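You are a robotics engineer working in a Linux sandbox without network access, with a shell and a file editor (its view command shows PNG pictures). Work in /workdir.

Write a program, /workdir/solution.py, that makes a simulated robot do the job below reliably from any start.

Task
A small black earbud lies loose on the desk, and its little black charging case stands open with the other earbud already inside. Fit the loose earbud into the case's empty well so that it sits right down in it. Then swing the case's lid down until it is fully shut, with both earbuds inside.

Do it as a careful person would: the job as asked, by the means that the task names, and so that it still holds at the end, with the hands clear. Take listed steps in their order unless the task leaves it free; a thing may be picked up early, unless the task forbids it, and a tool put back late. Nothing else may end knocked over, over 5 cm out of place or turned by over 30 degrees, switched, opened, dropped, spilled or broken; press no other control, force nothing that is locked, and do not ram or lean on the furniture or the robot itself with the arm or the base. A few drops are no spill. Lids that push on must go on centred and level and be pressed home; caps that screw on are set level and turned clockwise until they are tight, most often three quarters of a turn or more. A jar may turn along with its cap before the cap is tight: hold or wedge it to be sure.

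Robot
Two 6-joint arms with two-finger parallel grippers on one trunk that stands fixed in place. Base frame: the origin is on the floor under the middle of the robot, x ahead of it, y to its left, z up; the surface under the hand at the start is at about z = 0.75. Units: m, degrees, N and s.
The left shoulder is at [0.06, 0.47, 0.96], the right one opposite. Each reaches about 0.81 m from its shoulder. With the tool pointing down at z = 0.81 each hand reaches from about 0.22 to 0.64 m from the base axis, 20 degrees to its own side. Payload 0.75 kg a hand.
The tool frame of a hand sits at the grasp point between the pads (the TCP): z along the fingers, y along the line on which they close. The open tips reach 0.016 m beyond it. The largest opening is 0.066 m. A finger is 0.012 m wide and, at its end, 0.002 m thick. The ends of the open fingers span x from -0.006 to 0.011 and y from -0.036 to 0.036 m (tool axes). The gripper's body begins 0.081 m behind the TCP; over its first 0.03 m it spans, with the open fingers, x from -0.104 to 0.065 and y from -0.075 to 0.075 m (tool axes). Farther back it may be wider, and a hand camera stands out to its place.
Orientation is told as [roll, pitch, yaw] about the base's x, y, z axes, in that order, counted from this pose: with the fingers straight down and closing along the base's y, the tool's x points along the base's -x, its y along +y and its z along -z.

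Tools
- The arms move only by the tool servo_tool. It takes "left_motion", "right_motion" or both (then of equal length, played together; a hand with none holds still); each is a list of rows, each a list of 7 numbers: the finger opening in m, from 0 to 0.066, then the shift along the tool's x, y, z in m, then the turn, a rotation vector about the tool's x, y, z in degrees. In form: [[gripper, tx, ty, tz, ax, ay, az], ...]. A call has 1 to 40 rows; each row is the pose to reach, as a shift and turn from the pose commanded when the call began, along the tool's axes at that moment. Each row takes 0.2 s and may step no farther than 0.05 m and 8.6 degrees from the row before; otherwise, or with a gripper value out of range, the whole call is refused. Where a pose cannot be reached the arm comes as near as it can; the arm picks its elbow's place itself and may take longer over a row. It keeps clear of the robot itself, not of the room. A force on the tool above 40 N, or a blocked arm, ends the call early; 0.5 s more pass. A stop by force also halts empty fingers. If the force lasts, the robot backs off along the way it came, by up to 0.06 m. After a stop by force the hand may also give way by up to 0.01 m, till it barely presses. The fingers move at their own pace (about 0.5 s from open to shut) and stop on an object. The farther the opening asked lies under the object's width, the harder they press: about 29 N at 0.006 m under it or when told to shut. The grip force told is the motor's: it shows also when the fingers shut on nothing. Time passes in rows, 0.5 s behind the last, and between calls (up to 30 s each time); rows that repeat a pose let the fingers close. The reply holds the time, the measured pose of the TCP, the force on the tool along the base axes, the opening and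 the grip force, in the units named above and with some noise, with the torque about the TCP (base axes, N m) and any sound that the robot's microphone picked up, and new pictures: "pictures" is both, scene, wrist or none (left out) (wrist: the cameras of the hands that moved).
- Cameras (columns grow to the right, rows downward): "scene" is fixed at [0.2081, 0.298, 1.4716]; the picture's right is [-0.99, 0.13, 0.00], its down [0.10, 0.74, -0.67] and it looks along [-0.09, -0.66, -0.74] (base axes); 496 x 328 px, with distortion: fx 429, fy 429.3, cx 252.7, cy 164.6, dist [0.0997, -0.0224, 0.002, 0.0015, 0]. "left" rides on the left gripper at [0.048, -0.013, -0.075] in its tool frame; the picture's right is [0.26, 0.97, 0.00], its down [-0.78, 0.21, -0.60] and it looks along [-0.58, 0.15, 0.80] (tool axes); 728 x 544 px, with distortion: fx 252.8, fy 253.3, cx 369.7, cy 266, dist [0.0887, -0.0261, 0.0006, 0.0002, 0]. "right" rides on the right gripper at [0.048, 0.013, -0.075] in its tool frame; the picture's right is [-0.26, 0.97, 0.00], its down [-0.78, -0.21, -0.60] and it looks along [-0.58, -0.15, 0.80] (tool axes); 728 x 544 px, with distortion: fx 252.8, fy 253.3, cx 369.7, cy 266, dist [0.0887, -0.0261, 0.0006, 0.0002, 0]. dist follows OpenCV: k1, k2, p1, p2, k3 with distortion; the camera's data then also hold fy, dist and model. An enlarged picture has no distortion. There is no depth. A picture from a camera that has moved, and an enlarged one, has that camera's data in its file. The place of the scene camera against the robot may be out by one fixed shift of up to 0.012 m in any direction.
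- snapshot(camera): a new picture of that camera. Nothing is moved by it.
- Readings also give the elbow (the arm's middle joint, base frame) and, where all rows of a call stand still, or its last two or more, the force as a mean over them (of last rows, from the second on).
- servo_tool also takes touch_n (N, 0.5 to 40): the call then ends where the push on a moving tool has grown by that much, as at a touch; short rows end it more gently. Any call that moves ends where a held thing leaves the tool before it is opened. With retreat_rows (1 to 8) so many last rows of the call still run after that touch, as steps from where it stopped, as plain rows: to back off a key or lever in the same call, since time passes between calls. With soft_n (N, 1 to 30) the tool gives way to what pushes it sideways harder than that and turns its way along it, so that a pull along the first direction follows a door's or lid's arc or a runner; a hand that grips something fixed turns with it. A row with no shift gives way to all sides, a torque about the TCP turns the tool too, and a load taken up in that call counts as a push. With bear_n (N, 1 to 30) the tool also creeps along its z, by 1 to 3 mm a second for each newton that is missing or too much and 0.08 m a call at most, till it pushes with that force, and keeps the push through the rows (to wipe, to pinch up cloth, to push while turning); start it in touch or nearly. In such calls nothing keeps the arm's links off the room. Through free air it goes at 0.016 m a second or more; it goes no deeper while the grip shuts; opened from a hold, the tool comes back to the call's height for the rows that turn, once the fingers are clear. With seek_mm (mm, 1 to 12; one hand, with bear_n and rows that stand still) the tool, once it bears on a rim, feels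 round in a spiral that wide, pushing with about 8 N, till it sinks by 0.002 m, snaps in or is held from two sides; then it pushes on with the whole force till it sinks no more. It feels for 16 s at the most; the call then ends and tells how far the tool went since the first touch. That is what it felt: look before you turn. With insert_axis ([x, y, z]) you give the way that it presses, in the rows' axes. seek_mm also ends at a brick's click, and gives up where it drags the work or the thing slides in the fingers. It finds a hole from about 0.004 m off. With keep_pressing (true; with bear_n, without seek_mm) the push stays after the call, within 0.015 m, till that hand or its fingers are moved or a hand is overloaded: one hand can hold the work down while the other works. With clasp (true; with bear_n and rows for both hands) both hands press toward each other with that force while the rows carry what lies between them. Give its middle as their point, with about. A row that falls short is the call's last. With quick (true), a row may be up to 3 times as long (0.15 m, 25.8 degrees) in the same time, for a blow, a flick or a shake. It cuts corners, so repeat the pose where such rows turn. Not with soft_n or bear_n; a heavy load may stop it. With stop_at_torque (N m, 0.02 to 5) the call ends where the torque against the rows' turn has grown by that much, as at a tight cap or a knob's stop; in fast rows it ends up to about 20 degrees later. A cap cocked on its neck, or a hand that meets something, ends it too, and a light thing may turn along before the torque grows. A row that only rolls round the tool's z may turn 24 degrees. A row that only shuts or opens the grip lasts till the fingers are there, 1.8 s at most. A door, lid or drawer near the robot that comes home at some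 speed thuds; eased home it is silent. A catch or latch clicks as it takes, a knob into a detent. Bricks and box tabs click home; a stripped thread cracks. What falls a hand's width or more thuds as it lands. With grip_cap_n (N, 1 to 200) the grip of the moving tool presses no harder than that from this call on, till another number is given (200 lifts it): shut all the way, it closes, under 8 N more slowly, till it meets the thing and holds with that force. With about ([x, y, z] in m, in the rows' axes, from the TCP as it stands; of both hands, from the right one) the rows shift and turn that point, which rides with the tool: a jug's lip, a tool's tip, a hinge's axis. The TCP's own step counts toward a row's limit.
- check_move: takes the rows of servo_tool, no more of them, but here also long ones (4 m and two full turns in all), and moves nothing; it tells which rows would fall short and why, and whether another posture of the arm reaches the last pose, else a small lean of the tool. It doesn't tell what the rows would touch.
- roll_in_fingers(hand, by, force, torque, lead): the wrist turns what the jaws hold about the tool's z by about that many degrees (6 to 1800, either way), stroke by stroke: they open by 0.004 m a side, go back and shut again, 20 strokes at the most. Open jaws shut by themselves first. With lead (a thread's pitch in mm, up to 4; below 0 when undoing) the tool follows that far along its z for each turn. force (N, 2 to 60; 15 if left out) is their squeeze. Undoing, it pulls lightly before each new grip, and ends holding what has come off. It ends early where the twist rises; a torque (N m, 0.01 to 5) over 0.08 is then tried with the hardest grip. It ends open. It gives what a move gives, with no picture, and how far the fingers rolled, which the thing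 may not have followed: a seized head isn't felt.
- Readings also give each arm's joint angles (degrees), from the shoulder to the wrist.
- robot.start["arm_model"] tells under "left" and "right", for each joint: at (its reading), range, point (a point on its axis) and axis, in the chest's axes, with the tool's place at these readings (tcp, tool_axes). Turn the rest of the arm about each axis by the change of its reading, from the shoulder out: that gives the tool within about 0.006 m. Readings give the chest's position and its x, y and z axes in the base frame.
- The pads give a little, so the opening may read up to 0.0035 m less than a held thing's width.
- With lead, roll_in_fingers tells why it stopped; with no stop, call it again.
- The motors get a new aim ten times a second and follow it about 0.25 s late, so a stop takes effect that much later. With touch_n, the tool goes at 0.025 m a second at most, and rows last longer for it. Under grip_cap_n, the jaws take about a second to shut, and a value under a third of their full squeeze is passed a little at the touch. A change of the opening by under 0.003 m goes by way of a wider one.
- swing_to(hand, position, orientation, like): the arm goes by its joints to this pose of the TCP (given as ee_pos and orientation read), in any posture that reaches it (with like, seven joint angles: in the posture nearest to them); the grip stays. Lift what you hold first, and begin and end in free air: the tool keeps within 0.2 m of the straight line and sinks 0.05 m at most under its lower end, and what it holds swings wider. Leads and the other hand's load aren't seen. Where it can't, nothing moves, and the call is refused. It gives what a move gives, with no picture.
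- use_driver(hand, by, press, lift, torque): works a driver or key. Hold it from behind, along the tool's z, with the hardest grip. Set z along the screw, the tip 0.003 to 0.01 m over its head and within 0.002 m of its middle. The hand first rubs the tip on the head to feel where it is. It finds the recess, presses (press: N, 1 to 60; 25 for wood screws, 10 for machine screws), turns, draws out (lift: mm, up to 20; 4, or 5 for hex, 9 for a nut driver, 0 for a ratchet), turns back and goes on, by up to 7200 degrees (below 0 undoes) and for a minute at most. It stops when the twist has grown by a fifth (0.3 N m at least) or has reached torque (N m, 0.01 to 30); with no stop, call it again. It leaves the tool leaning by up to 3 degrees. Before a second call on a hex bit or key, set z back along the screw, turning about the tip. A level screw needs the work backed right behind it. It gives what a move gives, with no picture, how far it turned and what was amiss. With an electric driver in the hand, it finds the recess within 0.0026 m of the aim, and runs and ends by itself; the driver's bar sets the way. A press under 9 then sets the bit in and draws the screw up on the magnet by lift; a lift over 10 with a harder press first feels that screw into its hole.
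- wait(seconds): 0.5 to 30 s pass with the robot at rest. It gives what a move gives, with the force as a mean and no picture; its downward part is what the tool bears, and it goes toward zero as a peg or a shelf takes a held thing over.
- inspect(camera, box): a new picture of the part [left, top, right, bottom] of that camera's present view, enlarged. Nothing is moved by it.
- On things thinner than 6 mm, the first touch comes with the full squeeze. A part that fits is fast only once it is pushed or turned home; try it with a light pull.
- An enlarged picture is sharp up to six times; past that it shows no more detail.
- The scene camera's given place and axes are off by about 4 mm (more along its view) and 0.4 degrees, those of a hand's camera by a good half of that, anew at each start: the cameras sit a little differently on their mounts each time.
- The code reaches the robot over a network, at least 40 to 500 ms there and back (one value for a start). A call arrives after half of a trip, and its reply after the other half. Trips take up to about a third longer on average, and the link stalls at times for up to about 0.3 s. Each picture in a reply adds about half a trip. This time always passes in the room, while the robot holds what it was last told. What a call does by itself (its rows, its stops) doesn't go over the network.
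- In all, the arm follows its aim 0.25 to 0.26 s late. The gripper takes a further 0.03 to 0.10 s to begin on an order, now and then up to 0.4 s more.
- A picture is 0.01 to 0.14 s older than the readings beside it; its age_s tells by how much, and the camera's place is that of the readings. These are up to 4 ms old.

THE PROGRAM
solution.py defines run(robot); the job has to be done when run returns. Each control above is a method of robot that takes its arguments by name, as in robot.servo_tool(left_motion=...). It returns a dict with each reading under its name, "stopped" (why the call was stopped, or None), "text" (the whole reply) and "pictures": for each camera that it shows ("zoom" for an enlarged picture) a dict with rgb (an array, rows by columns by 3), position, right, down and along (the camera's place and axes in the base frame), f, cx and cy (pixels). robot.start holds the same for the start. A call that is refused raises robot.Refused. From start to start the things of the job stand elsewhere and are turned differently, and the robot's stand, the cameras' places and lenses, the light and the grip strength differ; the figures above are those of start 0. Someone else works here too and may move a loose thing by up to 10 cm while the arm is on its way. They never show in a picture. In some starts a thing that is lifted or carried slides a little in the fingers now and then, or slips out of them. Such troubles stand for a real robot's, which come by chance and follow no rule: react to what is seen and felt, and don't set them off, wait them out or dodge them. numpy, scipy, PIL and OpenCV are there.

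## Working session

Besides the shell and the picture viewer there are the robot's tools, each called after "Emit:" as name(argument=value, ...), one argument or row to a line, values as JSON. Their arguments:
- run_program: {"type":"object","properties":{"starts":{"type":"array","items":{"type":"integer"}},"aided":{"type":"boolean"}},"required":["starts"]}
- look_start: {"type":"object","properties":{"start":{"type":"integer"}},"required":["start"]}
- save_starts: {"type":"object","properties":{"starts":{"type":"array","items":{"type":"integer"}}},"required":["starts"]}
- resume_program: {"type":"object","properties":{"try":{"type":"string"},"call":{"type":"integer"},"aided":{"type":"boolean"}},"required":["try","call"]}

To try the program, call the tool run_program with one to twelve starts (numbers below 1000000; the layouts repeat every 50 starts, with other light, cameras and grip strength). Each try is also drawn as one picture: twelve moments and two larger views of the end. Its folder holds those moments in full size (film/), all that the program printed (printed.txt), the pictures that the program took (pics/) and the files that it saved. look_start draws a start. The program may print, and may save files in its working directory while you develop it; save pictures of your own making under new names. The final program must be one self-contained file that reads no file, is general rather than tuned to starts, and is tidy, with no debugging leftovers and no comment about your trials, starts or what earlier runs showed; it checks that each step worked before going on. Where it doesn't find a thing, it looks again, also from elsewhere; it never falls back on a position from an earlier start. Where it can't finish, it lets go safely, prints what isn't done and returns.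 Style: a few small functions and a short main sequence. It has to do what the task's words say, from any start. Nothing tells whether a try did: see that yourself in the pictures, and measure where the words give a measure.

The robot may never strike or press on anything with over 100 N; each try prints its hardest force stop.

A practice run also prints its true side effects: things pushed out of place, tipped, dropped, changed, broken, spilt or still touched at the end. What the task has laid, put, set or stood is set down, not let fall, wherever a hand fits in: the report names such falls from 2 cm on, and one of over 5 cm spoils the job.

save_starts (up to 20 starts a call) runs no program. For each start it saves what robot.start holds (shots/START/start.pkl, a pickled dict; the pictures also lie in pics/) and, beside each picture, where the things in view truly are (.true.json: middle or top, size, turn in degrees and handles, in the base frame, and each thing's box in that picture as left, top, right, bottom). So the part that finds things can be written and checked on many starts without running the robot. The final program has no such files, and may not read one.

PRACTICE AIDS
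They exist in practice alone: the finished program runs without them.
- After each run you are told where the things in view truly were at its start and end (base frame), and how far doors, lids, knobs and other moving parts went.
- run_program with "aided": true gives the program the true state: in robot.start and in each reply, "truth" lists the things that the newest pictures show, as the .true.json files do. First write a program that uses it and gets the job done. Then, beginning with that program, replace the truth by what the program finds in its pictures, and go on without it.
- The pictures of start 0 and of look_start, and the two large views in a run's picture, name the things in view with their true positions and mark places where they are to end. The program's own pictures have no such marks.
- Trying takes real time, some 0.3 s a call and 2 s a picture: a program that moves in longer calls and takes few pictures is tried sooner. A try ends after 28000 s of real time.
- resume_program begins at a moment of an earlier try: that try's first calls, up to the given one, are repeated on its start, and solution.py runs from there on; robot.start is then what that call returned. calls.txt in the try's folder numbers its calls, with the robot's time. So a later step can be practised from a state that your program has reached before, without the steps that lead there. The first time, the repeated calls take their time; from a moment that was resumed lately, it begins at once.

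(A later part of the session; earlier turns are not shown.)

Emit:
run_program(
  starts=[40,41],
  aided=false,
)

```text
start 40: the program ran to its end; ended at 116 s after 63 calls; force stops 0; side effects: none; picture: runs/035_start40/film.png
truly, at the start (base frame, m): left earbud middle [0.257, -0.035, 0.759], turned -105.0 degrees; left earbud well top [0.28, -0.135, 0.754], turned -88.0 degrees; earbud case lid middle [0.309, -0.15, 0.784], turned to 105.0 degrees (shut 0.0, open 105.0); left monitor power button middle [0.493, -0.266, 1.101], slid to -0.0 (shut 0.0, open 0.002); keyboard right alt key middle [0.389, -0.01, 0.759], slid to -0.0 (shut 0.0, open 0.002); keyboard menu key middle [0.387, -0.038, 0.759], slid to -0.0 (shut 0.0, open 0.002); keyboard right control key middle [0.386, -0.066, 0.759], slid to -0.0 (shut 0.0, open 0.002); right monitor middle [0.356, -0.529, 1.235], turned to -0.0 degrees (shut 0.0, open 14.0); keyboard slash key middle [0.407, -0.021, 0.759], slid to -0.0 (shut 0.0, open 0.002); keyboard dot key middle [0.408, -0.002, 0.759], slid to -0.0 (shut 0.0, open 0.002); keyboard right shift key middle [0.405, -0.055, 0.759], slid to -0.0 (shut 0.0, open 0.002); keyboard left arrow key middle [0.384, -0.093, 0.759], slid to -0.0 (shut 0.0, open 0.002); keyboard comma key middle [0.409, 0.016, 0.759], slid to -0.0 (shut 0.0, open 0.002); keyboard space key middle [0.393, 0.064, 0.759], slid to -0.0 (shut 0.0, open 0.002); keyboard m key middle [0.41, 0.035, 0.759], slid to -0.0 (shut 0.0, open 0.002); keyboard down arrow key middle [0.383, -0.112, 0.759], slid to -0.0 (shut 0.0, open 0.002)
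truly, at the end (base frame, m): left earbud middle [0.275, -0.136, 0.763], turned -89.0 degrees; left earbud well top [0.274, -0.135, 0.754], turned -87.0 degrees; earbud case lid middle [0.274, -0.15, 0.777], turned to -0.0 degrees (shut 0.0, open 105.0); cord sleeve middle [0.316, 0.349, 0.758], turned -87.0 degrees; keyboard control key middle [0.4, 0.184, 0.759], slid to -0.0 (shut 0.0, open 0.002); keyboard function key middle [0.398, 0.158, 0.759], slid to -0.0 (shut 0.0, open 0.002); keyboard shift key middle [0.418, 0.176, 0.759], slid to -0.0 (shut 0.0, open 0.002); right earbud middle [0.274, -0.164, 0.763], turned -90.0 degrees; headphone lead middle [0.403, 0.353, 0.758]; keyboard alt key middle [0.397, 0.135, 0.759], slid to -0.0 (shut 0.0, open 0.002); keyboard caps lock key middle [0.437, 0.179, 0.759], slid to -0.0 (shut 0.0, open 0.002); keyboard z key middle [0.416, 0.146, 0.759], slid to -0.0 (shut 0.0, open 0.002); earbud case middle [0.274, -0.15, 0.759], turned -89.0 degrees; keyboard a key middle [0.435, 0.154, 0.759], slid to -0.0 (shut 0.0, open 0.002); keyboard x key middle [0.415, 0.127, 0.759], slid to -0.0 (shut 0.0, open 0.002); keyboard tab key middle [0.455, 0.18, 0.759], slid to -0.0 (shut 0.0, open 0.002)
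truly, parts that move: earbud case lid turns from 0 (shut) to 105 (open) degrees: 105 at the start, -0 to 105 on the way, -0 at the end; left monitor power button slides from 0 (shut) to 2 (open) mm: -0 at the start, -0 to -0 on the way, -0 at the end; keyboard right alt key slides from 0 (shut) to 2 (open) mm: -0 at the start, -0 to -0 on the way, -0 at the end; keyboard menu key slides from 0 (shut) to 2 (open) mm: -0 at the start, -0 to -0 on the way, -0 at the end; keyboard right control key slides from 0 (shut) to 2 (open) mm: -0 at the start, -0 to -0 on the way, -0 at the end; right monitor turns from 0 (shut) to 14 (open) degrees: -0 at the start, -0 to -0 on the way, -0 at the end; keyboard slash key slides from 0 (shut) to 2 (open) mm: -0 at the start, -0 to -0 on the way, -0 at the end; keyboard dot key slides from 0 (shut) to 2 (open) mm: -0 at the start, -0 to -0 on the way, -0 at the end

start 41: the program ran to its end; ended at 165 s after 94 calls; force stops 0; side effects: none; picture: runs/035_start41/film.png
truly, at the start (base frame, m): left earbud middle [0.26, -0.01, 0.759], turned -85.0 degrees; left earbud well top [0.23, -0.135, 0.754], turned -88.0 degrees; earbud case lid middle [0.259, -0.15, 0.784], turned to 105.0 degrees (shut 0.0, open 105.0); left monitor power button middle [0.443, -0.266, 1.101], slid to -0.0 (shut 0.0, open 0.002); keyboard menu key middle [0.337, -0.038, 0.759], slid to -0.0 (shut 0.0, open 0.002); keyboard right control key middle [0.336, -0.066, 0.759], slid to -0.0 (shut 0.0, open 0.002); keyboard right alt key middle [0.339, -0.01, 0.759], slid to -0.0 (shut 0.0, open 0.002); keyboard right shift key middle [0.355, -0.055, 0.759], slid to -0.0 (shut 0.0, open 0.002); keyboard slash key middle [0.357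, -0.021, 0.759], slid to -0.0 (shut 0.0, open 0.002); keyboard left arrow key middle [0.334, -0.093, 0.759], slid to -0.0 (shut 0.0, open 0.002); keyboard dot key middle [0.358, -0.002, 0.759], slid to -0.0 (shut 0.0, open 0.002); keyboard quote key middle [0.375, -0.031, 0.759], slid to -0.0 (shut 0.0, open 0.002); keyboard enter key middle [0.373, -0.061, 0.759], slid to -0.0 (shut 0.0, open 0.002); keyboard down arrow key middle [0.333, -0.112, 0.759], slid to -0.0 (shut 0.0, open 0.002); keyboard comma key middle [0.359, 0.016, 0.759], slid to -0.0 (shut 0.0, open 0.002); keyboard semicolon key middle [0.376, -0.012, 0.759], slid to -0.0 (shut 0.0, open 0.002)
truly, at the end (base frame, m): left earbud middle [0.224, -0.134, 0.763], turned -89.0 degrees; left earbud well top [0.225, -0.133, 0.754], turned -87.0 degrees; earbud case lid middle [0.225, -0.148, 0.777], turned to -0.0 degrees (shut 0.0, open 105.0); keyboard control key middle [0.35, 0.184, 0.759], slid to -0.0 (shut 0.0, open 0.002); keyboard shift key middle [0.368, 0.176, 0.759], slid to -0.0 (shut 0.0, open 0.002); keyboard function key middle [0.348, 0.158, 0.759], slid to -0.0 (shut 0.0, open 0.002); cord sleeve middle [0.266, 0.349, 0.758], turned -87.0 degrees; keyboard caps lock key middle [0.387, 0.179, 0.759], slid to -0.0 (shut 0.0, open 0.002); headphone lead middle [0.353, 0.353, 0.758]; keyboard tab key middle [0.405, 0.181, 0.759], slid to -0.0 (shut 0.0, open 0.002); keyboard keypad enter key middle [0.337, -0.209, 0.759], slid to -0.0 (shut 0.0, open 0.002); keyboard z key middle [0.366, 0.146, 0.759], slid to -0.0 (shut 0.0, open 0.002); right earbud middle [0.225, -0.162, 0.763], turned -90.0 degrees; keyboard alt key middle [0.347, 0.135, 0.759], slid to -0.0 (shut 0.0, open 0.002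); keyboard a key middle [0.385, 0.154, 0.759], slid to -0.0 (shut 0.0, open 0.002); keyboard keypad dot key middle [0.329, -0.19, 0.759], slid to -0.0 (shut 0.0, open 0.002)
truly, parts that move: earbud case lid turns from 0 (shut) to 105 (open) degrees: 105 at the start, -0 to 105 on the way, -0 at the end; left monitor power button slides from 0 (shut) to 2 (open) mm: -0 at the start, -0 to -0 on the way, -0 at the end; keyboard menu key slides from 0 (shut) to 2 (open) mm: -0 at the start, -0 to -0 on the way, -0 at the end; keyboard right control key slides from 0 (shut) to 2 (open) mm: -0 at the start, -0 to -0 on the way, -0 at the end; keyboard right alt key slides from 0 (shut) to 2 (open) mm: -0 at the start, -0 to -0 on the way, -0 at the end; keyboard right shift key slides from 0 (shut) to 2 (open) mm: -0 at the start, -0 to -0 on the way, -0 at the end; keyboard slash key slides from 0 (shut) to 2 (open) mm: -0 at the start, -0 to -0 on the way, -0 at the end; keyboard left arrow key slides from 0 (shut) to 2 (open) mm: -0 at the start, -0 to -0 on the way, -0 at the end
Trouble: the earbud is not to be seen as and where it should be
```

Emit:
run_program(
  starts=[1000,1004,1006,1008,1010,1012,1014,1016,1019,1020,1023,1024],
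  aided=false,
)

```text
start 1000: the program ran to its end; ended at 138 s after 70 calls; force stops 0; side effects: none; picture: runs/036_start1000/film.png
truly, at the start (base frame, m): left earbud middle [0.246, -0.07, 0.759], turned 6.0 degrees; left earbud well top [0.28, -0.135, 0.754], turned -88.0 degrees; earbud case lid middle [0.309, -0.15, 0.784], turned to 105.0 degrees (shut 0.0, open 105.0); left monitor power button middle [0.493, -0.266, 1.101], slid to -0.0 (shut 0.0, open 0.002); right monitor middle [0.356, -0.529, 1.235], turned to -0.0 degrees (shut 0.0, open 14.0); left monitor middle [0.535, -0.027, 1.23], turned to -0.0 degrees (shut 0.0, open 14.0); keyboard right alt key middle [0.389, -0.01, 0.759], slid to -0.0 (shut 0.0, open 0.002); keyboard menu key middle [0.387, -0.038, 0.759], slid to -0.0 (shut 0.0, open 0.002); keyboard right control key middle [0.386, -0.066, 0.759], slid to -0.0 (shut 0.0, open 0.002); upper mouse button middle [0.474, -0.408, 0.813], slid to -0.0 (shut 0.0, open 0.001); keyboard dot key middle [0.408, -0.002, 0.759], slid to -0.0 (shut 0.0, open 0.002); keyboard slash key middle [0.407, -0.021, 0.759], slid to -0.0 (shut 0.0, open 0.002); keyboard comma key middle [0.409, 0.016, 0.759], slid to -0.0 (shut 0.0, open 0.002); keyboard space key middle [0.393, 0.064, 0.759], slid to -0.0 (shut 0.0, open 0.002); keyboard m key middle [0.41, 0.035, 0.759], slid to -0.0 (shut 0.0, open 0.002); keyboard right shift key middle [0.405, -0.055, 0.759], slid to -0.0 (shut 0.0, open 0.002)
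truly, at the end (base frame, m): left earbud middle [0.278, -0.134, 0.763], turned -89.0 degrees; left earbud well top [0.277, -0.132, 0.754], turned -87.0 degrees; earbud case lid middle [0.277, -0.147, 0.777], turned to -0.0 degrees (shut 0.0, open 105.0); cord sleeve middle [0.316, 0.349, 0.758], turned -87.0 degrees; keyboard control key middle [0.4, 0.184, 0.759], slid to -0.0 (shut 0.0, open 0.002); keyboard function key middle [0.398, 0.158, 0.759], slid to -0.0 (shut 0.0, open 0.002); right earbud middle [0.277, -0.163, 0.763], turned -90.0 degrees; keyboard shift key middle [0.418, 0.176, 0.759], slid to -0.0 (shut 0.0, open 0.002); keyboard alt key middle [0.397, 0.135, 0.759], slid to -0.0 (shut 0.0, open 0.002); headphone lead middle [0.403, 0.353, 0.758]; keyboard caps lock key middle [0.437, 0.179, 0.759], slid to -0.0 (shut 0.0, open 0.002); keyboard z key middle [0.416, 0.146, 0.759], slid to -0.0 (shut 0.0, open 0.002); earbud case middle [0.277, -0.147, 0.759], turned -89.0 degrees; keyboard a key middle [0.435, 0.154, 0.759], slid to -0.0 (shut 0.0, open 0.002); keyboard x key middle [0.415, 0.127, 0.759], slid to -0.0 (shut 0.0, open 0.002); keyboard keypad enter key middle [0.387, -0.209, 0.759], slid to -0.0 (shut 0.0, open 0.002)
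truly, parts that move: earbud case lid turns from 0 (shut) to 105 (open) degrees: 105 at the start, -0 to 105 on the way, -0 at the end; left monitor power button slides from 0 (shut) to 2 (open) mm: -0 at the start, -0 to -0 on the way, -0 at the end; right monitor turns from 0 (shut) to 14 (open) degrees: -0 at the start, -0 to -0 on the way, -0 at the end; left monitor turns from 0 (shut) to 14 (open) degrees: -0 at the start, -0 to -0 on the way, -0 at the end; keyboard right alt key slides from 0 (shut) to 2 (open) mm: -0 at the start, -0 to -0 on the way, -0 at the end; keyboard menu key slides from 0 (shut) to 2 (open) mm: -0 at the start, -0 to -0 on the way, -0 at the end; keyboard right control key slides from 0 (shut) to 2 (open) mm: -0 at the start, -0 to -0 on the way, -0 at the end; upper mouse button slides from 0 (shut) to 1 (open) mm: -0 at the start, -0 to -0 on the way, -0 at the end

start 1004: the program ran to its end; ended at 221 s after 94 calls; force stops 0; side effects: none; picture: runs/036_start1004/film.png
truly, at the start (base frame, m): left earbud middle [0.31, -0.016, 0.759], turned 103.0 degrees; left earbud well top [0.28, -0.135, 0.754], turned -88.0 degrees; earbud case lid middle [0.309, -0.15, 0.784], turned to 105.0 degrees (shut 0.0, open 105.0); left monitor power button middle [0.493, -0.266, 1.101], slid to -0.0 (shut 0.0, open 0.002); keyboard right alt key middle [0.389, -0.01, 0.759], slid to -0.0 (shut 0.0, open 0.002); keyboard comma key middle [0.409, 0.016, 0.759], slid to -0.0 (shut 0.0, open 0.002); keyboard dot key middle [0.408, -0.002, 0.759], slid to -0.0 (shut 0.0, open 0.002); keyboard m key middle [0.41, 0.035, 0.759], slid to -0.0 (shut 0.0, open 0.002); keyboard space key middle [0.393, 0.064, 0.759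], slid to -0.0 (shut 0.0, open 0.002); keyboard menu key middle [0.387, -0.038, 0.759], slid to -0.0 (shut 0.0, open 0.002); keyboard slash key middle [0.407, -0.021, 0.759], slid to -0.0 (shut 0.0, open 0.002); keyboard n key middle [0.411, 0.053, 0.759], slid to -0.0 (shut 0.0, open 0.002); keyboard l key middle [0.427, 0.006, 0.759], slid to -0.0 (shut 0.0, open 0.002); keyboard k key middle [0.428, 0.025, 0.759], slid to -0.0 (shut 0.0, open 0.002); keyboard semicolon key middle [0.426, -0.012, 0.759], slid to -0.0 (shut 0.0, open 0.002); keyboard j key middle [0.429, 0.043, 0.759], slid to -0.0 (shut 0.0, open 0.002)
truly, at the end (base frame, m): left earbud middle [0.275, -0.134, 0.763], turned -90.0 degrees; left earbud well top [0.276, -0.134, 0.754], turned -88.0 degrees; earbud case lid middle [0.276, -0.149, 0.777], turned to -0.0 degrees (shut 0.0, open 105.0); cord sleeve middle [0.316, 0.349, 0.758], turned -87.0 degrees; keyboard control key middle [0.4, 0.184, 0.759], slid to -0.0 (shut 0.0, open 0.002); right earbud middle [0.275, -0.164, 0.763], turned -90.0 degrees; keyboard function key middle [0.398, 0.158, 0.759], slid to -0.0 (shut 0.0, open 0.002); keyboard shift key middle [0.418, 0.176, 0.759], slid to -0.0 (shut 0.0, open 0.002); headphone lead middle [0.403, 0.353, 0.758]; keyboard alt key middle [0.397, 0.135, 0.759], slid to -0.0 (shut 0.0, open 0.002); keyboard caps lock key middle [0.437, 0.179, 0.759], slid to -0.0 (shut 0.0, open 0.002); earbud case middle [0.276, -0.149, 0.759], turned -90.0 degrees; keyboard z key middle [0.416, 0.146, 0.759], slid to -0.0 (shut 0.0, open 0.002); keyboard a key middle [0.435, 0.154, 0.759], slid to -0.0 (shut 0.0, open 0.002); keyboard x key middle [0.415, 0.127, 0.759], slid to -0.0 (shut 0.0, open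 0.002); keyboard tab key middle [0.455, 0.18, 0.759], slid to -0.0 (shut 0.0, open 0.002)
truly, parts that move: earbud case lid turns from 0 (shut) to 105 (open) degrees: 105 at the start, -0 to 105 on the way, -0 at the end; left monitor power button slides from 0 (shut) to 2 (open) mm: -0 at the start, -0 to -0 on the way, -0 at the end; keyboard right alt key slides from 0 (shut) to 2 (open) mm: -0 at the start, -0 to -0 on the way, -0 at the end; keyboard comma key slides from 0 (shut) to 2 (open) mm: -0 at the start, -0 to -0 on the way, -0 at the end; keyboard dot key slides from 0 (shut) to 2 (open) mm: -0 at the start, -0 to -0 on the way, -0 at the end; keyboard m key slides from 0 (shut) to 2 (open) mm: -0 at the start, -0 to -0 on the way, -0 at the end; keyboard space key slides from 0 (shut) to 2 (open) mm: -0 at the start, -0 to -0 on the way, -0 at the end; keyboard menu key slides from 0 (shut) to 2 (open) mm: -0 at the start, -0 to -0 on the way, -0 at the end
Trouble: the earbud is not to be seen as and where it should be

start 1006: the program ran to its end; ended at 196 s after 100 calls; force stops 0; side effects: none; picture: runs/036_start1006/film.png
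truly, at the start (base frame, m): left earbud middle [0.224, -0.004, 0.759], turned -50.0 degrees; left earbud well top [0.28, -0.135, 0.754], turned -88.0 degrees; earbud case lid middle [0.309, -0.15, 0.784], turned to 105.0 degrees (shut 0.0, open 105.0); keyboard right alt key middle [0.389, -0.01, 0.759], slid to -0.0 (shut 0.0, open 0.002); keyboard comma key middle [0.409, 0.016, 0.759], slid to -0.0 (shut 0.0, open 0.002); keyboard dot key middle [0.408, -0.002, 0.759], slid to -0.0 (shut 0.0, open 0.002); keyboard m key middle [0.41, 0.035, 0.759], slid to -0.0 (shut 0.0, open 0.002); keyboard space key middle [0.393, 0.064, 0.759], slid to -0.0 (shut 0.0, open 0.002); keyboard slash key middle [0.407, -0.021, 0.759], slid to -0.0 (shut 0.0, open 0.002); keyboard n key middle [0.411, 0.053, 0.759], slid to -0.0 (shut 0.0, open 0.002); keyboard menu key middle [0.387, -0.038, 0.759], slid to -0.0 (shut 0.0, open 0.002); keyboard l key middle [0.427, 0.006, 0.759], slid to -0.0 (shut 0.0, open 0.002); keyboard k key middle [0.428, 0.025, 0.759], slid to -0.0 (shut 0.0, open 0.002); keyboard b key middle [0.412, 0.072, 0.759], slid to -0.0 (shut 0.0, open 0.002); keyboard semicolon key middle [0.426, -0.012, 0.759], slid to -0.0 (shut 0.0, open 0.002); keyboard j key middle [0.429, 0.043, 0.759], slid to -0.0 (shut 0.0, open 0.002)
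truly, at the end (base frame, m): left earbud middle [0.275, -0.136, 0.763], turned -90.0 degrees; left earbud well top [0.275, -0.135, 0.754], turned -87.0 degrees; earbud case lid middle [0.275, -0.15, 0.777], turned to -0.0 degrees (shut 0.0, open 105.0); cord sleeve middle [0.316, 0.349, 0.758], turned -87.0 degrees; right earbud middle [0.274, -0.164, 0.763], turned -90.0 degrees; keyboard control key middle [0.4, 0.184, 0.759], slid to -0.0 (shut 0.0, open 0.002); keyboard function key middle [0.398, 0.158, 0.759], slid to -0.0 (shut 0.0, open 0.002); keyboard shift key middle [0.418, 0.176, 0.759], slid to -0.0 (shut 0.0, open 0.002); earbud case middle [0.275, -0.15, 0.759], turned -89.0 degrees; headphone lead middle [0.403, 0.353, 0.758]; keyboard alt key middle [0.397, 0.135, 0.759], slid to -0.0 (shut 0.0, open 0.002); keyboard caps lock key middle [0.437, 0.179, 0.759], slid to -0.0 (shut 0.0, open 0.002); keyboard z key middle [0.416, 0.146, 0.759], slid to -0.0 (shut 0.0, open 0.002); keyboard a key middle [0.435, 0.154, 0.759], slid to -0.0 (shut 0.0, open 0.002); keyboard keypad enter key middle [0.387, -0.209, 0.759], slid to -0.0 (shut 0.0, open 0.002); keyboard x key middle [0.415, 0.127, 0.759], slid to -0.0 (shut 0.0, open 0.002)
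truly, parts that move: earbud case lid turns from 0 (shut) to 105 (open) degrees: 105 at the start, -0 to 105 on the way, -0 at the end; keyboard right alt key slides from 0 (shut) to 2 (open) mm: -0 at the start, -0 to -0 on the way, -0 at the end; keyboard comma key slides from 0 (shut) to 2 (open) mm: -0 at the start, -0 to -0 on the way, -0 at the end; keyboard dot key slides from 0 (shut) to 2 (open) mm: -0 at the start, -0 to -0 on the way, -0 at the end; keyboard m key slides from 0 (shut) to 2 (open) mm: -0 at the start, -0 to -0 on the way, -0 at the end; keyboard space key slides from 0 (shut) to 2 (open) mm: -0 at the start, -0 to -0 on the way, -0 at the end; keyboard slash key slides from 0 (shut) to 2 (open) mm: -0 at the start, -0 to -0 on the way, -0 at the end; keyboard n key slides from 0 (shut) to 2 (open) mm: -0 at the start, -0 to -0 on the way, -0 at the end
Trouble: a finger has come down on something

start 1008: the program ran to its end; ended at 195 s after 98 calls; force stops 0; side effects: none; picture: runs/036_start1008/film.png
truly, at the start (base frame, m): left earbud middle [0.328, -0.08, 0.759], turned -92.0 degrees; left earbud well top [0.28, -0.135, 0.754], turned -88.0 degrees; earbud case lid middle [0.309, -0.15, 0.784], turned to 105.0 degrees (shut 0.0, open 105.0); left monitor power button middle [0.493, -0.266, 1.101], slid to -0.0 (shut 0.0, open 0.002); keyboard menu key middle [0.387, -0.038, 0.759], slid to -0.0 (shut 0.0, open 0.002); keyboard right alt key middle [0.389, -0.01, 0.759], slid to -0.0 (shut 0.0, open 0.002); keyboard right control key middle [0.386, -0.066, 0.759], slid to -0.0 (shut 0.0, open 0.002); keyboard slash key middle [0.407, -0.021, 0.759], slid to -0.0 (shut 0.0, open 0.002); keyboard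 left arrow key middle [0.384, -0.093, 0.759], slid to -0.0 (shut 0.0, open 0.002); keyboard dot key middle [0.408, -0.002, 0.759], slid to -0.0 (shut 0.0, open 0.002); keyboard right shift key middle [0.405, -0.055, 0.759], slid to -0.0 (shut 0.0, open 0.002); keyboard comma key middle [0.409, 0.016, 0.759], slid to -0.0 (shut 0.0, open 0.002); keyboard down arrow key middle [0.383, -0.112, 0.759], slid to -0.0 (shut 0.0, open 0.002); keyboard m key middle [0.41, 0.035, 0.759], slid to -0.0 (shut 0.0, open 0.002); keyboard quote key middle [0.425, -0.031, 0.759], slid to -0.0 (shut 0.0, open 0.002); keyboard space key middle [0.393, 0.064, 0.759], slid to -0.0 (shut 0.0, open 0.002)
truly, at the end (base frame, m): left earbud middle [0.274, -0.134, 0.763], turned -90.0 degrees; left earbud well top [0.274, -0.133, 0.754], turned -88.0 degrees; earbud case lid middle [0.274, -0.148, 0.777], turned to -0.0 degrees (shut 0.0, open 105.0); cord sleeve middle [0.316, 0.349, 0.758], turned -87.0 degrees; keyboard control key middle [0.4, 0.184, 0.759], slid to -0.0 (shut 0.0, open 0.002); right earbud middle [0.274, -0.162, 0.763], turned -91.0 degrees; keyboard function key middle [0.398, 0.158, 0.759], slid to -0.0 (shut 0.0, open 0.002); keyboard shift key middle [0.418, 0.176, 0.759], slid to -0.0 (shut 0.0, open 0.002); headphone lead middle [0.403, 0.353, 0.758]; keyboard alt key middle [0.397, 0.135, 0.759], slid to -0.0 (shut 0.0, open 0.002); keyboard caps lock key middle [0.437, 0.179, 0.759], slid to -0.0 (shut 0.0, open 0.002); earbud case middle [0.274, -0.148, 0.759], turned -90.0 degrees; keyboard z key middle [0.416, 0.146, 0.759], slid to -0.0 (shut 0.0, open 0.002); keyboard a key middle [0.435, 0.154, 0.759], slid to -0.0 (shut 0.0, open 0.002); keyboard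 tab key middle [0.455, 0.18, 0.759], slid to -0.0 (shut 0.0, open 0.002); keyboard x key middle [0.415, 0.127, 0.759], slid to -0.0 (shut 0.0, open 0.002)
truly, parts that move: earbud case lid turns from 0 (shut) to 105 (open) degrees: 105 at the start, -0 to 105 on the way, -0 at the end; left monitor power button slides from 0 (shut) to 2 (open) mm: -0 at the start, -0 to -0 on the way, -0 at the end; keyboard menu key slides from 0 (shut) to 2 (open) mm: -0 at the start, -0 to -0 on the way, -0 at the end; keyboard right alt key slides from 0 (shut) to 2 (open) mm: -0 at the start, -0 to -0 on the way, -0 at the end; keyboard right control key slides from 0 (shut) to 2 (open) mm: -0 at the start, -0 to -0 on the way, -0 at the end; keyboard slash key slides from 0 (shut) to 2 (open) mm: -0 at the start, -0 to -0 on the way, -0 at the end; keyboard left arrow key slides from 0 (shut) to 2 (open) mm: -0 at the start, -0 to -0 on the way, -0 at the end; keyboard dot key slides from 0 (shut) to 2 (open) mm: -0 at the start, -0 to -0 on the way, -0 at the end
Trouble: the earbud is not to be seen as and where it should be

start 1010: the program ran to its end; ended at 147 s after 71 calls; force stops 0; side effects: none; picture: runs/036_start1010/film.png
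truly, at the start (base frame, m): left earbud middle [0.223, 0.008, 0.759], turned -117.0 degrees; left earbud well top [0.28, -0.135, 0.754], turned -88.0 degrees; earbud case lid middle [0.309, -0.15, 0.784], turned to 105.0 degrees (shut 0.0, open 105.0); upper mouse button middle [0.474, -0.408, 0.813], slid to -0.0 (shut 0.0, open 0.001); upright mouse middle [0.448, -0.395, 0.792], turned -102.0 degrees; lower mouse button middle [0.471, -0.421, 0.791], slid to -0.0 (shut 0.0, open 0.001); mouse mat middle [0.446, -0.363, 0.751], turned -94.0 degrees; keyboard keypad enter key middle [0.387, -0.209, 0.759], slid to -0.0 (shut 0.0, open 0.002); keyboard keypad plus key middle [0.424, -0.211, 0.759], slid to -0.0 (shut 0.0, open 0.002); keyboard keypad dot key middle [0.379, -0.19, 0.759], slid to -0.0 (shut 0.0, open 0.002); keyboard keypad three key middle [0.397, -0.191, 0.759], slid to -0.0 (shut 0.0, open 0.002); keyboard keypad six key middle [0.416, -0.192, 0.759], slid to -0.0 (shut 0.0, open 0.002); keyboard keypad minus key middle [0.452, -0.213, 0.759], slid to -0.0 (shut 0.0, open 0.002); keyboard keypad nine key middle [0.434, -0.193, 0.759], slid to -0.0 (shut 0.0, open 0.002); right earbud middle [0.28, -0.165, 0.763], turned -90.0 degrees; keyboard keypad two key middle [0.398, -0.173, 0.759], slid to -0.0 (shut 0.0, open 0.002)
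truly, at the end (base frame, m): left earbud middle [0.276, -0.135, 0.763], turned -89.0 degrees; left earbud well top [0.277, -0.134, 0.754], turned -87.0 degrees; earbud case lid middle [0.277, -0.149, 0.777], turned to -0.0 degrees (shut 0.0, open 105.0); cord sleeve middle [0.316, 0.349, 0.758], turned -87.0 degrees; keyboard control key middle [0.4, 0.184, 0.759], slid to -0.0 (shut 0.0, open 0.002); keyboard function key middle [0.398, 0.158, 0.759], slid to -0.0 (shut 0.0, open 0.002); right earbud middle [0.276, -0.163, 0.763], turned -92.0 degrees; keyboard shift key middle [0.418, 0.176, 0.759], slid to -0.0 (shut 0.0, open 0.002); keyboard alt key middle [0.397, 0.135, 0.759], slid to -0.0 (shut 0.0, open 0.002); keyboard z key middle [0.416, 0.146, 0.759], slid to -0.0 (shut 0.0, open 0.002); keyboard caps lock key middle [0.437, 0.179, 0.759], slid to -0.0 (shut 0.0, open 0.002); earbud case middle [0.277, -0.149, 0.759], turned -89.0 degrees; headphone lead middle [0.403, 0.353, 0.758]; keyboard a key middle [0.435, 0.154, 0.759], slid to -0.0 (shut 0.0, open 0.002); keyboard x key middle [0.415, 0.127, 0.759], slid to -0.0 (shut 0.0, open 0.002); keyboard tab key middle [0.455, 0.181, 0.759], slid to -0.0 (shut 0.0, open 0.002)
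truly, parts that move: earbud case lid turns from 0 (shut) to 105 (open) degrees: 105 at the start, -0 to 105 on the way, -0 at the end; upper mouse button slides from 0 (shut) to 1 (open) mm: -0 at the start, -0 to -0 on the way, -0 at the end; lower mouse button slides from 0 (shut) to 1 (open) mm: -0 at the start, -0 to -0 on the way, -0 at the end; keyboard keypad enter key slides from 0 (shut) to 2 (open) mm: -0 at the start, -0 to -0 on the way, -0 at the end; keyboard keypad plus key slides from 0 (shut) to 2 (open) mm: -0 at the start, -0 to -0 on the way, -0 at the end; keyboard keypad dot key slides from 0 (shut) to 2 (open) mm: -0 at the start, -0 to -0 on the way, -0 at the end; keyboard keypad three key slides from 0 (shut) to 2 (open) mm: -0 at the start, -0 to -0 on the way, -0 at the end; keyboard keypad six key slides from 0 (shut) to 2 (open) mm: -0 at the start, -0 to -0 on the way, -0 at the end

start 1012: the program ran to its end; ended at 195 s after 88 calls; force stops 0; side effects: none; picture: runs/036_start1012/film.png
truly, at the start (base frame, m): left earbud middle [0.281, -0.005, 0.759], turned -43.0 degrees; left earbud well top [0.28, -0.135, 0.754], turned -88.0 degrees; earbud case lid middle [0.309, -0.15, 0.784], turned to 105.0 degrees (shut 0.0, open 105.0); keyboard right alt key middle [0.389, -0.01, 0.759], slid to -0.0 (shut 0.0, open 0.002); keyboard dot key middle [0.408, -0.002, 0.759], slid to -0.0 (shut 0.0, open 0.002); keyboard comma key middle [0.409, 0.016, 0.759], slid to -0.0 (shut 0.0, open 0.002); keyboard menu key middle [0.387, -0.038, 0.759], slid to -0.0 (shut 0.0, open 0.002); keyboard slash key middle [0.407, -0.021, 0.759], slid to -0.0 (shut 0.0, open 0.002); keyboard m key middle [0.41, 0.035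, 0.759], slid to -0.0 (shut 0.0, open 0.002); keyboard space key middle [0.393, 0.064, 0.759], slid to -0.0 (shut 0.0, open 0.002); keyboard l key middle [0.427, 0.006, 0.759], slid to -0.0 (shut 0.0, open 0.002); keyboard n key middle [0.411, 0.053, 0.759], slid to -0.0 (shut 0.0, open 0.002); keyboard semicolon key middle [0.426, -0.012, 0.759], slid to -0.0 (shut 0.0, open 0.002); keyboard k key middle [0.428, 0.025, 0.759], slid to -0.0 (shut 0.0, open 0.002); keyboard right control key middle [0.386, -0.066, 0.759], slid to -0.0 (shut 0.0, open 0.002); keyboard quote key middle [0.425, -0.031, 0.759], slid to -0.0 (shut 0.0, open 0.002)
truly, at the end (base frame, m): left earbud middle [0.277, -0.136, 0.763], turned -88.0 degrees; left earbud well top [0.277, -0.135, 0.754], turned -86.0 degrees; earbud case lid middle [0.277, -0.15, 0.777], turned to -0.0 degrees (shut 0.0, open 105.0); cord sleeve middle [0.316, 0.349, 0.758], turned -87.0 degrees; keyboard control key middle [0.4, 0.184, 0.759], slid to -0.0 (shut 0.0, open 0.002); right earbud middle [0.277, -0.165, 0.763], turned -88.0 degrees; keyboard function key middle [0.398, 0.158, 0.759], slid to -0.0 (shut 0.0, open 0.002); keyboard shift key middle [0.418, 0.176, 0.759], slid to -0.0 (shut 0.0, open 0.002); headphone lead middle [0.403, 0.353, 0.758]; keyboard alt key middle [0.397, 0.135, 0.759], slid to -0.0 (shut 0.0, open 0.002); earbud case middle [0.277, -0.15, 0.759], turned -88.0 degrees; keyboard caps lock key middle [0.437, 0.179, 0.759], slid to -0.0 (shut 0.0, open 0.002); keyboard z key middle [0.416, 0.146, 0.759], slid to -0.0 (shut 0.0, open 0.002); keyboard a key middle [0.435, 0.154, 0.759], slid to -0.0 (shut 0.0, open 0.002); keyboard x key middle [0.415, 0.127, 0.759], slid to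 -0.0 (shut 0.0, open 0.002); keyboard tab key middle [0.455, 0.181, 0.759], slid to -0.0 (shut 0.0, open 0.002)
truly, parts that move: earbud case lid turns from 0 (shut) to 105 (open) degrees: 105 at the start, -0 to 105 on the way, -0 at the end; keyboard right alt key slides from 0 (shut) to 2 (open) mm: -0 at the start, -0 to -0 on the way, -0 at the end; keyboard dot key slides from 0 (shut) to 2 (open) mm: -0 at the start, -0 to -0 on the way, -0 at the end; keyboard comma key slides from 0 (shut) to 2 (open) mm: -0 at the start, -0 to -0 on the way, -0 at the end; keyboard menu key slides from 0 (shut) to 2 (open) mm: -0 at the start, -0 to -0 on the way, -0 at the end; keyboard slash key slides from 0 (shut) to 2 (open) mm: -0 at the start, -0 to -0 on the way, -0 at the end; keyboard m key slides from 0 (shut) to 2 (open) mm: -0 at the start, -0 to -0 on the way, -0 at the end; keyboard space key slides from 0 (shut) to 2 (open) mm: -0 at the start, -0 to -0 on the way, -0 at the end
Trouble: the earbud is not to be seen as and where it should be

start 1014: the program ran to its end; ended at 122 s after 65 calls; force stops 0; side effects: none; picture: runs/036_start1014/film.png
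truly, at the start (base frame, m): left earbud middle [0.245, -0.051, 0.759], turned -14.0 degrees; left earbud well top [0.28, -0.135, 0.754], turned -88.0 degrees; earbud case lid middle [0.309, -0.15, 0.784], turned to 105.0 degrees (shut 0.0, open 105.0); keyboard right alt key middle [0.389, -0.01, 0.759], slid to -0.0 (shut 0.0, open 0.002); keyboard menu key middle [0.387, -0.038, 0.759], slid to -0.0 (shut 0.0, open 0.002); keyboard right control key middle [0.386, -0.066, 0.759], slid to -0.0 (shut 0.0, open 0.002); keyboard slash key middle [0.407, -0.021, 0.759], slid to -0.0 (shut 0.0, open 0.002); keyboard dot key middle [0.408, -0.002, 0.759], slid to -0.0 (shut 0.0, open 0.002); keyboard comma key middle [0.409, 0.016, 0.759], slid to -0.0 (shut 0.0, open 0.002); keyboard right shift key middle [0.405, -0.055, 0.759], slid to -0.0 (shut 0.0, open 0.002); keyboard left arrow key middle [0.384, -0.093, 0.759], slid to -0.0 (shut 0.0, open 0.002); keyboard space key middle [0.393, 0.064, 0.759], slid to -0.0 (shut 0.0, open 0.002); keyboard m key middle [0.41, 0.035, 0.759], slid to -0.0 (shut 0.0, open 0.002); keyboard semicolon key middle [0.426, -0.012, 0.759], slid to -0.0 (shut 0.0, open 0.002); keyboard quote key middle [0.425, -0.031, 0.759], slid to -0.0 (shut 0.0, open 0.002); keyboard down arrow key middle [0.383, -0.112, 0.759], slid to -0.0 (shut 0.0, open 0.002)
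truly, at the end (base frame, m): left earbud middle [0.273, -0.136, 0.763], turned -90.0 degrees; left earbud well top [0.273, -0.136, 0.754], turned -87.0 degrees; earbud case lid middle [0.273, -0.151, 0.777], turned to -0.0 degrees (shut 0.0, open 105.0); cord sleeve middle [0.316, 0.349, 0.758], turned -87.0 degrees; keyboard control key middle [0.4, 0.184, 0.759], slid to -0.0 (shut 0.0, open 0.002); right earbud middle [0.273, -0.164, 0.763], turned -89.0 degrees; keyboard function key middle [0.398, 0.158, 0.759], slid to -0.0 (shut 0.0, open 0.002); keyboard shift key middle [0.418, 0.176, 0.759], slid to -0.0 (shut 0.0, open 0.002); headphone lead middle [0.403, 0.353, 0.758]; earbud case middle [0.273, -0.151, 0.759], turned -89.0 degrees; keyboard alt key middle [0.397, 0.135, 0.759], slid to -0.0 (shut 0.0, open 0.002); keyboard caps lock key middle [0.437, 0.179, 0.759], slid to -0.0 (shut 0.0, open 0.002); keyboard z key middle [0.416, 0.146, 0.759], slid to -0.0 (shut 0.0, open 0.002); keyboard a key middle [0.435, 0.154, 0.759], slid to -0.0 (shut 0.0, open 0.002); keyboard x key middle [0.415, 0.127, 0.759], slid to -0.0 (shut 0.0, open 0.002); keyboard tab key middle [0.455, 0.18, 0.759], slid to -0.0 (shut 0.0, open 0.002)
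truly, parts that move: earbud case lid turns from 0 (shut) to 105 (open) degrees: 105 at the start, -0 to 105 on the way, -0 at the end; keyboard right alt key slides from 0 (shut) to 2 (open) mm: -0 at the start, -0 to -0 on the way, -0 at the end; keyboard menu key slides from 0 (shut) to 2 (open) mm: -0 at the start, -0 to -0 on the way, -0 at the end; keyboard right control key slides from 0 (shut) to 2 (open) mm: -0 at the start, -0 to -0 on the way, -0 at the end; keyboard slash key slides from 0 (shut) to 2 (open) mm: -0 at the start, -0 to -0 on the way, -0 at the end; keyboard dot key slides from 0 (shut) to 2 (open) mm: -0 at the start, -0 to -0 on the way, -0 at the end; keyboard comma key slides from 0 (shut) to 2 (open) mm: -0 at the start, -0 to -0 on the way, -0 at the end; keyboard right shift key slides from 0 (shut) to 2 (open) mm: -0 at the start, -0 to -0 on the way, -0 at the end

start 1016: the program ran to its end; ended at 182 s after 94 calls; force stops 0; side effects: none; picture: runs/036_start1016/film.png
truly, at the start (base frame, m): left earbud middle [0.228, 0.011, 0.759], turned -146.0 degrees; left earbud well top [0.28, -0.135, 0.754], turned -88.0 degrees; earbud case lid middle [0.309, -0.15, 0.784], turned to 105.0 degrees (shut 0.0, open 105.0); left monitor power button middle [0.493, -0.266, 1.101], slid to -0.0 (shut 0.0, open 0.002); keyboard menu key middle [0.387, -0.038, 0.759], slid to -0.0 (shut 0.0, open 0.002); keyboard right alt key middle [0.389, -0.01, 0.759], slid to -0.0 (shut 0.0, open 0.002); keyboard right control key middle [0.386, -0.066, 0.759], slid to -0.0 (shut 0.0, open 0.002); keyboard left arrow key middle [0.384, -0.093, 0.759], slid to -0.0 (shut 0.0, open 0.002); keyboard slash key middle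 [0.407, -0.021, 0.759], slid to -0.0 (shut 0.0, open 0.002); keyboard right shift key middle [0.405, -0.055, 0.759], slid to -0.0 (shut 0.0, open 0.002); keyboard dot key middle [0.408, -0.002, 0.759], slid to -0.0 (shut 0.0, open 0.002); earbud case middle [0.28, -0.15, 0.759], turned -90.0 degrees; keyboard comma key middle [0.409, 0.016, 0.759], slid to -0.0 (shut 0.0, open 0.002); keyboard down arrow key middle [0.383, -0.112, 0.759], slid to -0.0 (shut 0.0, open 0.002); right earbud middle [0.28, -0.165, 0.763], turned -90.0 degrees; keyboard m key middle [0.41, 0.035, 0.759], slid to -0.0 (shut 0.0, open 0.002)
truly, at the end (base frame, m): left earbud middle [0.277, -0.136, 0.763], turned -89.0 degrees; left earbud well top [0.277, -0.135, 0.754], turned -87.0 degrees; earbud case lid middle [0.277, -0.15, 0.777], turned to -0.0 degrees (shut 0.0, open 105.0); cord sleeve middle [0.316, 0.349, 0.758], turned -87.0 degrees; keyboard control key middle [0.4, 0.184, 0.759], slid to -0.0 (shut 0.0, open 0.002); keyboard function key middle [0.398, 0.158, 0.759], slid to -0.0 (shut 0.0, open 0.002); right earbud middle [0.277, -0.164, 0.763], turned -90.0 degrees; keyboard shift key middle [0.418, 0.176, 0.759], slid to -0.0 (shut 0.0, open 0.002); keyboard alt key middle [0.397, 0.135, 0.759], slid to -0.0 (shut 0.0, open 0.002); headphone lead middle [0.403, 0.353, 0.758]; keyboard caps lock key middle [0.437, 0.179, 0.759], slid to -0.0 (shut 0.0, open 0.002); keyboard z key middle [0.416, 0.146, 0.759], slid to -0.0 (shut 0.0, open 0.002); earbud case middle [0.278, -0.15, 0.759], turned -89.0 degrees; keyboard a key middle [0.435, 0.154, 0.759], slid to -0.0 (shut 0.0, open 0.002); keyboard x key middle [0.415, 0.127, 0.759], slid to -0.0 (shut 0.0, open 0.002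); keyboard tab key middle [0.455, 0.18, 0.759], slid to -0.0 (shut 0.0, open 0.002)
truly, parts that move: earbud case lid turns from 0 (shut) to 105 (open) degrees: 105 at the start, -0 to 105 on the way, -0 at the end; left monitor power button slides from 0 (shut) to 2 (open) mm: -0 at the start, -0 to -0 on the way, -0 at the end; keyboard menu key slides from 0 (shut) to 2 (open) mm: -0 at the start, -0 to -0 on the way, -0 at the end; keyboard right alt key slides from 0 (shut) to 2 (open) mm: -0 at the start, -0 to -0 on the way, -0 at the end; keyboard right control key slides from 0 (shut) to 2 (open) mm: -0 at the start, -0 to -0 on the way, -0 at the end; keyboard left arrow key slides from 0 (shut) to 2 (open) mm: -0 at the start, -0 to -0 on the way, -0 at the end; keyboard slash key slides from 0 (shut) to 2 (open) mm: -0 at the start, -0 to -0 on the way, -0 at the end; keyboard right shift key slides from 0 (shut) to 2 (open) mm: -0 at the start, -0 to -0 on the way, -0 at the end
Trouble: the earbud is not to be seen as and where it should be

start 1019: the program ran to its end; ended at 224 s after 96 calls; force stops 0; side effects: none; picture: runs/036_start1019/film.png
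truly, at the start (base frame, m): left earbud middle [0.275, 0.063, 0.759], turned -73.0 degrees; left earbud well top [0.28, -0.135, 0.754], turned -88.0 degrees; earbud case lid middle [0.309, -0.15, 0.784], turned to 105.0 degrees (shut 0.0, open 105.0); left monitor power button middle [0.493, -0.266, 1.101], slid to -0.0 (shut 0.0, open 0.002); keyboard keypad enter key middle [0.387, -0.209, 0.759], slid to -0.0 (shut 0.0, open 0.002); keyboard keypad dot key middle [0.379, -0.19, 0.759], slid to -0.0 (shut 0.0, open 0.002); keyboard keypad three key middle [0.397, -0.191, 0.759], slid to -0.0 (shut 0.0, open 0.002); right earbud middle [0.28, -0.165, 0.763], turned -90.0 degrees; keyboard keypad plus key middle [0.424, -0.211, 0.759], slid to -0.0 (shut 0.0, open 0.002); keyboard keypad zero key middle [0.38, -0.163, 0.759], slid to -0.0 (shut 0.0, open 0.002); keyboard keypad six key middle [0.416, -0.193, 0.759], slid to -0.0 (shut 0.0, open 0.002); keyboard keypad two key middle [0.398, -0.173, 0.759], slid to -0.0 (shut 0.0, open 0.002); keyboard keypad five key middle [0.417, -0.174, 0.759], slid to -0.0 (shut 0.0, open 0.002); keyboard keypad nine key middle [0.434, -0.194, 0.759], slid to -0.0 (shut 0.0, open 0.002); earbud case middle [0.28, -0.15, 0.759], turned -90.0 degrees; keyboard keypad one key middle [0.399, -0.155, 0.759], slid to -0.0 (shut 0.0, open 0.002)
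truly, at the end (base frame, m): left earbud middle [0.278, -0.135, 0.763], turned -87.0 degrees; left earbud well top [0.279, -0.134, 0.754], turned -86.0 degrees; earbud case lid middle [0.279, -0.149, 0.777], turned to -0.0 degrees (shut 0.0, open 105.0); cord sleeve middle [0.316, 0.349, 0.758], turned -87.0 degrees; keyboard control key middle [0.4, 0.184, 0.759], slid to -0.0 (shut 0.0, open 0.002); right earbud middle [0.279, -0.163, 0.763], turned -88.0 degrees; keyboard function key middle [0.398, 0.158, 0.759], slid to -0.0 (shut 0.0, open 0.002); keyboard shift key middle [0.418, 0.176, 0.759], slid to -0.0 (shut 0.0, open 0.002); keyboard alt key middle [0.397, 0.135, 0.759], slid to -0.0 (shut 0.0, open 0.002); earbud case middle [0.28, -0.149, 0.759], turned -88.0 degrees; headphone lead middle [0.403, 0.353, 0.758]; keyboard caps lock key middle [0.437, 0.179, 0.759], slid to -0.0 (shut 0.0, open 0.002); keyboard z key middle [0.416, 0.146, 0.759], slid to -0.0 (shut 0.0, open 0.002); keyboard a key middle [0.435, 0.154, 0.759], slid to -0.0 (shut 0.0, open 0.002); keyboard x key middle [0.415, 0.127, 0.759], slid to -0.0 (shut 0.0, open 0.002); keyboard keypad enter key middle [0.387, -0.209, 0.759], slid to -0.0 (shut 0.0, open 0.002)
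truly, parts that move: earbud case lid turns from 0 (shut) to 105 (open) degrees: 105 at the start, -0 to 105 on the way, -0 at the end; left monitor power button slides from 0 (shut) to 2 (open) mm: -0 at the start, -0 to -0 on the way, -0 at the end; keyboard keypad enter key slides from 0 (shut) to 2 (open) mm: -0 at the start, -0 to -0 on the way, -0 at the end; keyboard keypad dot key slides from 0 (shut) to 2 (open) mm: -0 at the start, -0 to -0 on the way, -0 at the end; keyboard keypad three key slides from 0 (shut) to 2 (open) mm: -0 at the start, -0 to -0 on the way, -0 at the end; keyboard keypad plus key slides from 0 (shut) to 2 (open) mm: -0 at the start, -0 to -0 on the way, -0 at the end; keyboard keypad zero key slides from 0 (shut) to 2 (open) mm: -0 at the start, -0 to -0 on the way, -0 at the end; keyboard keypad six key slides from 0 (shut) to 2 (open) mm: -0 at the start, -0 to -0 on the way, -0 at the end

start 1020: the program ran to its end; ended at 162 s after 71 calls; force stops 0; side effects: none; picture: runs/036_start1020/film.png
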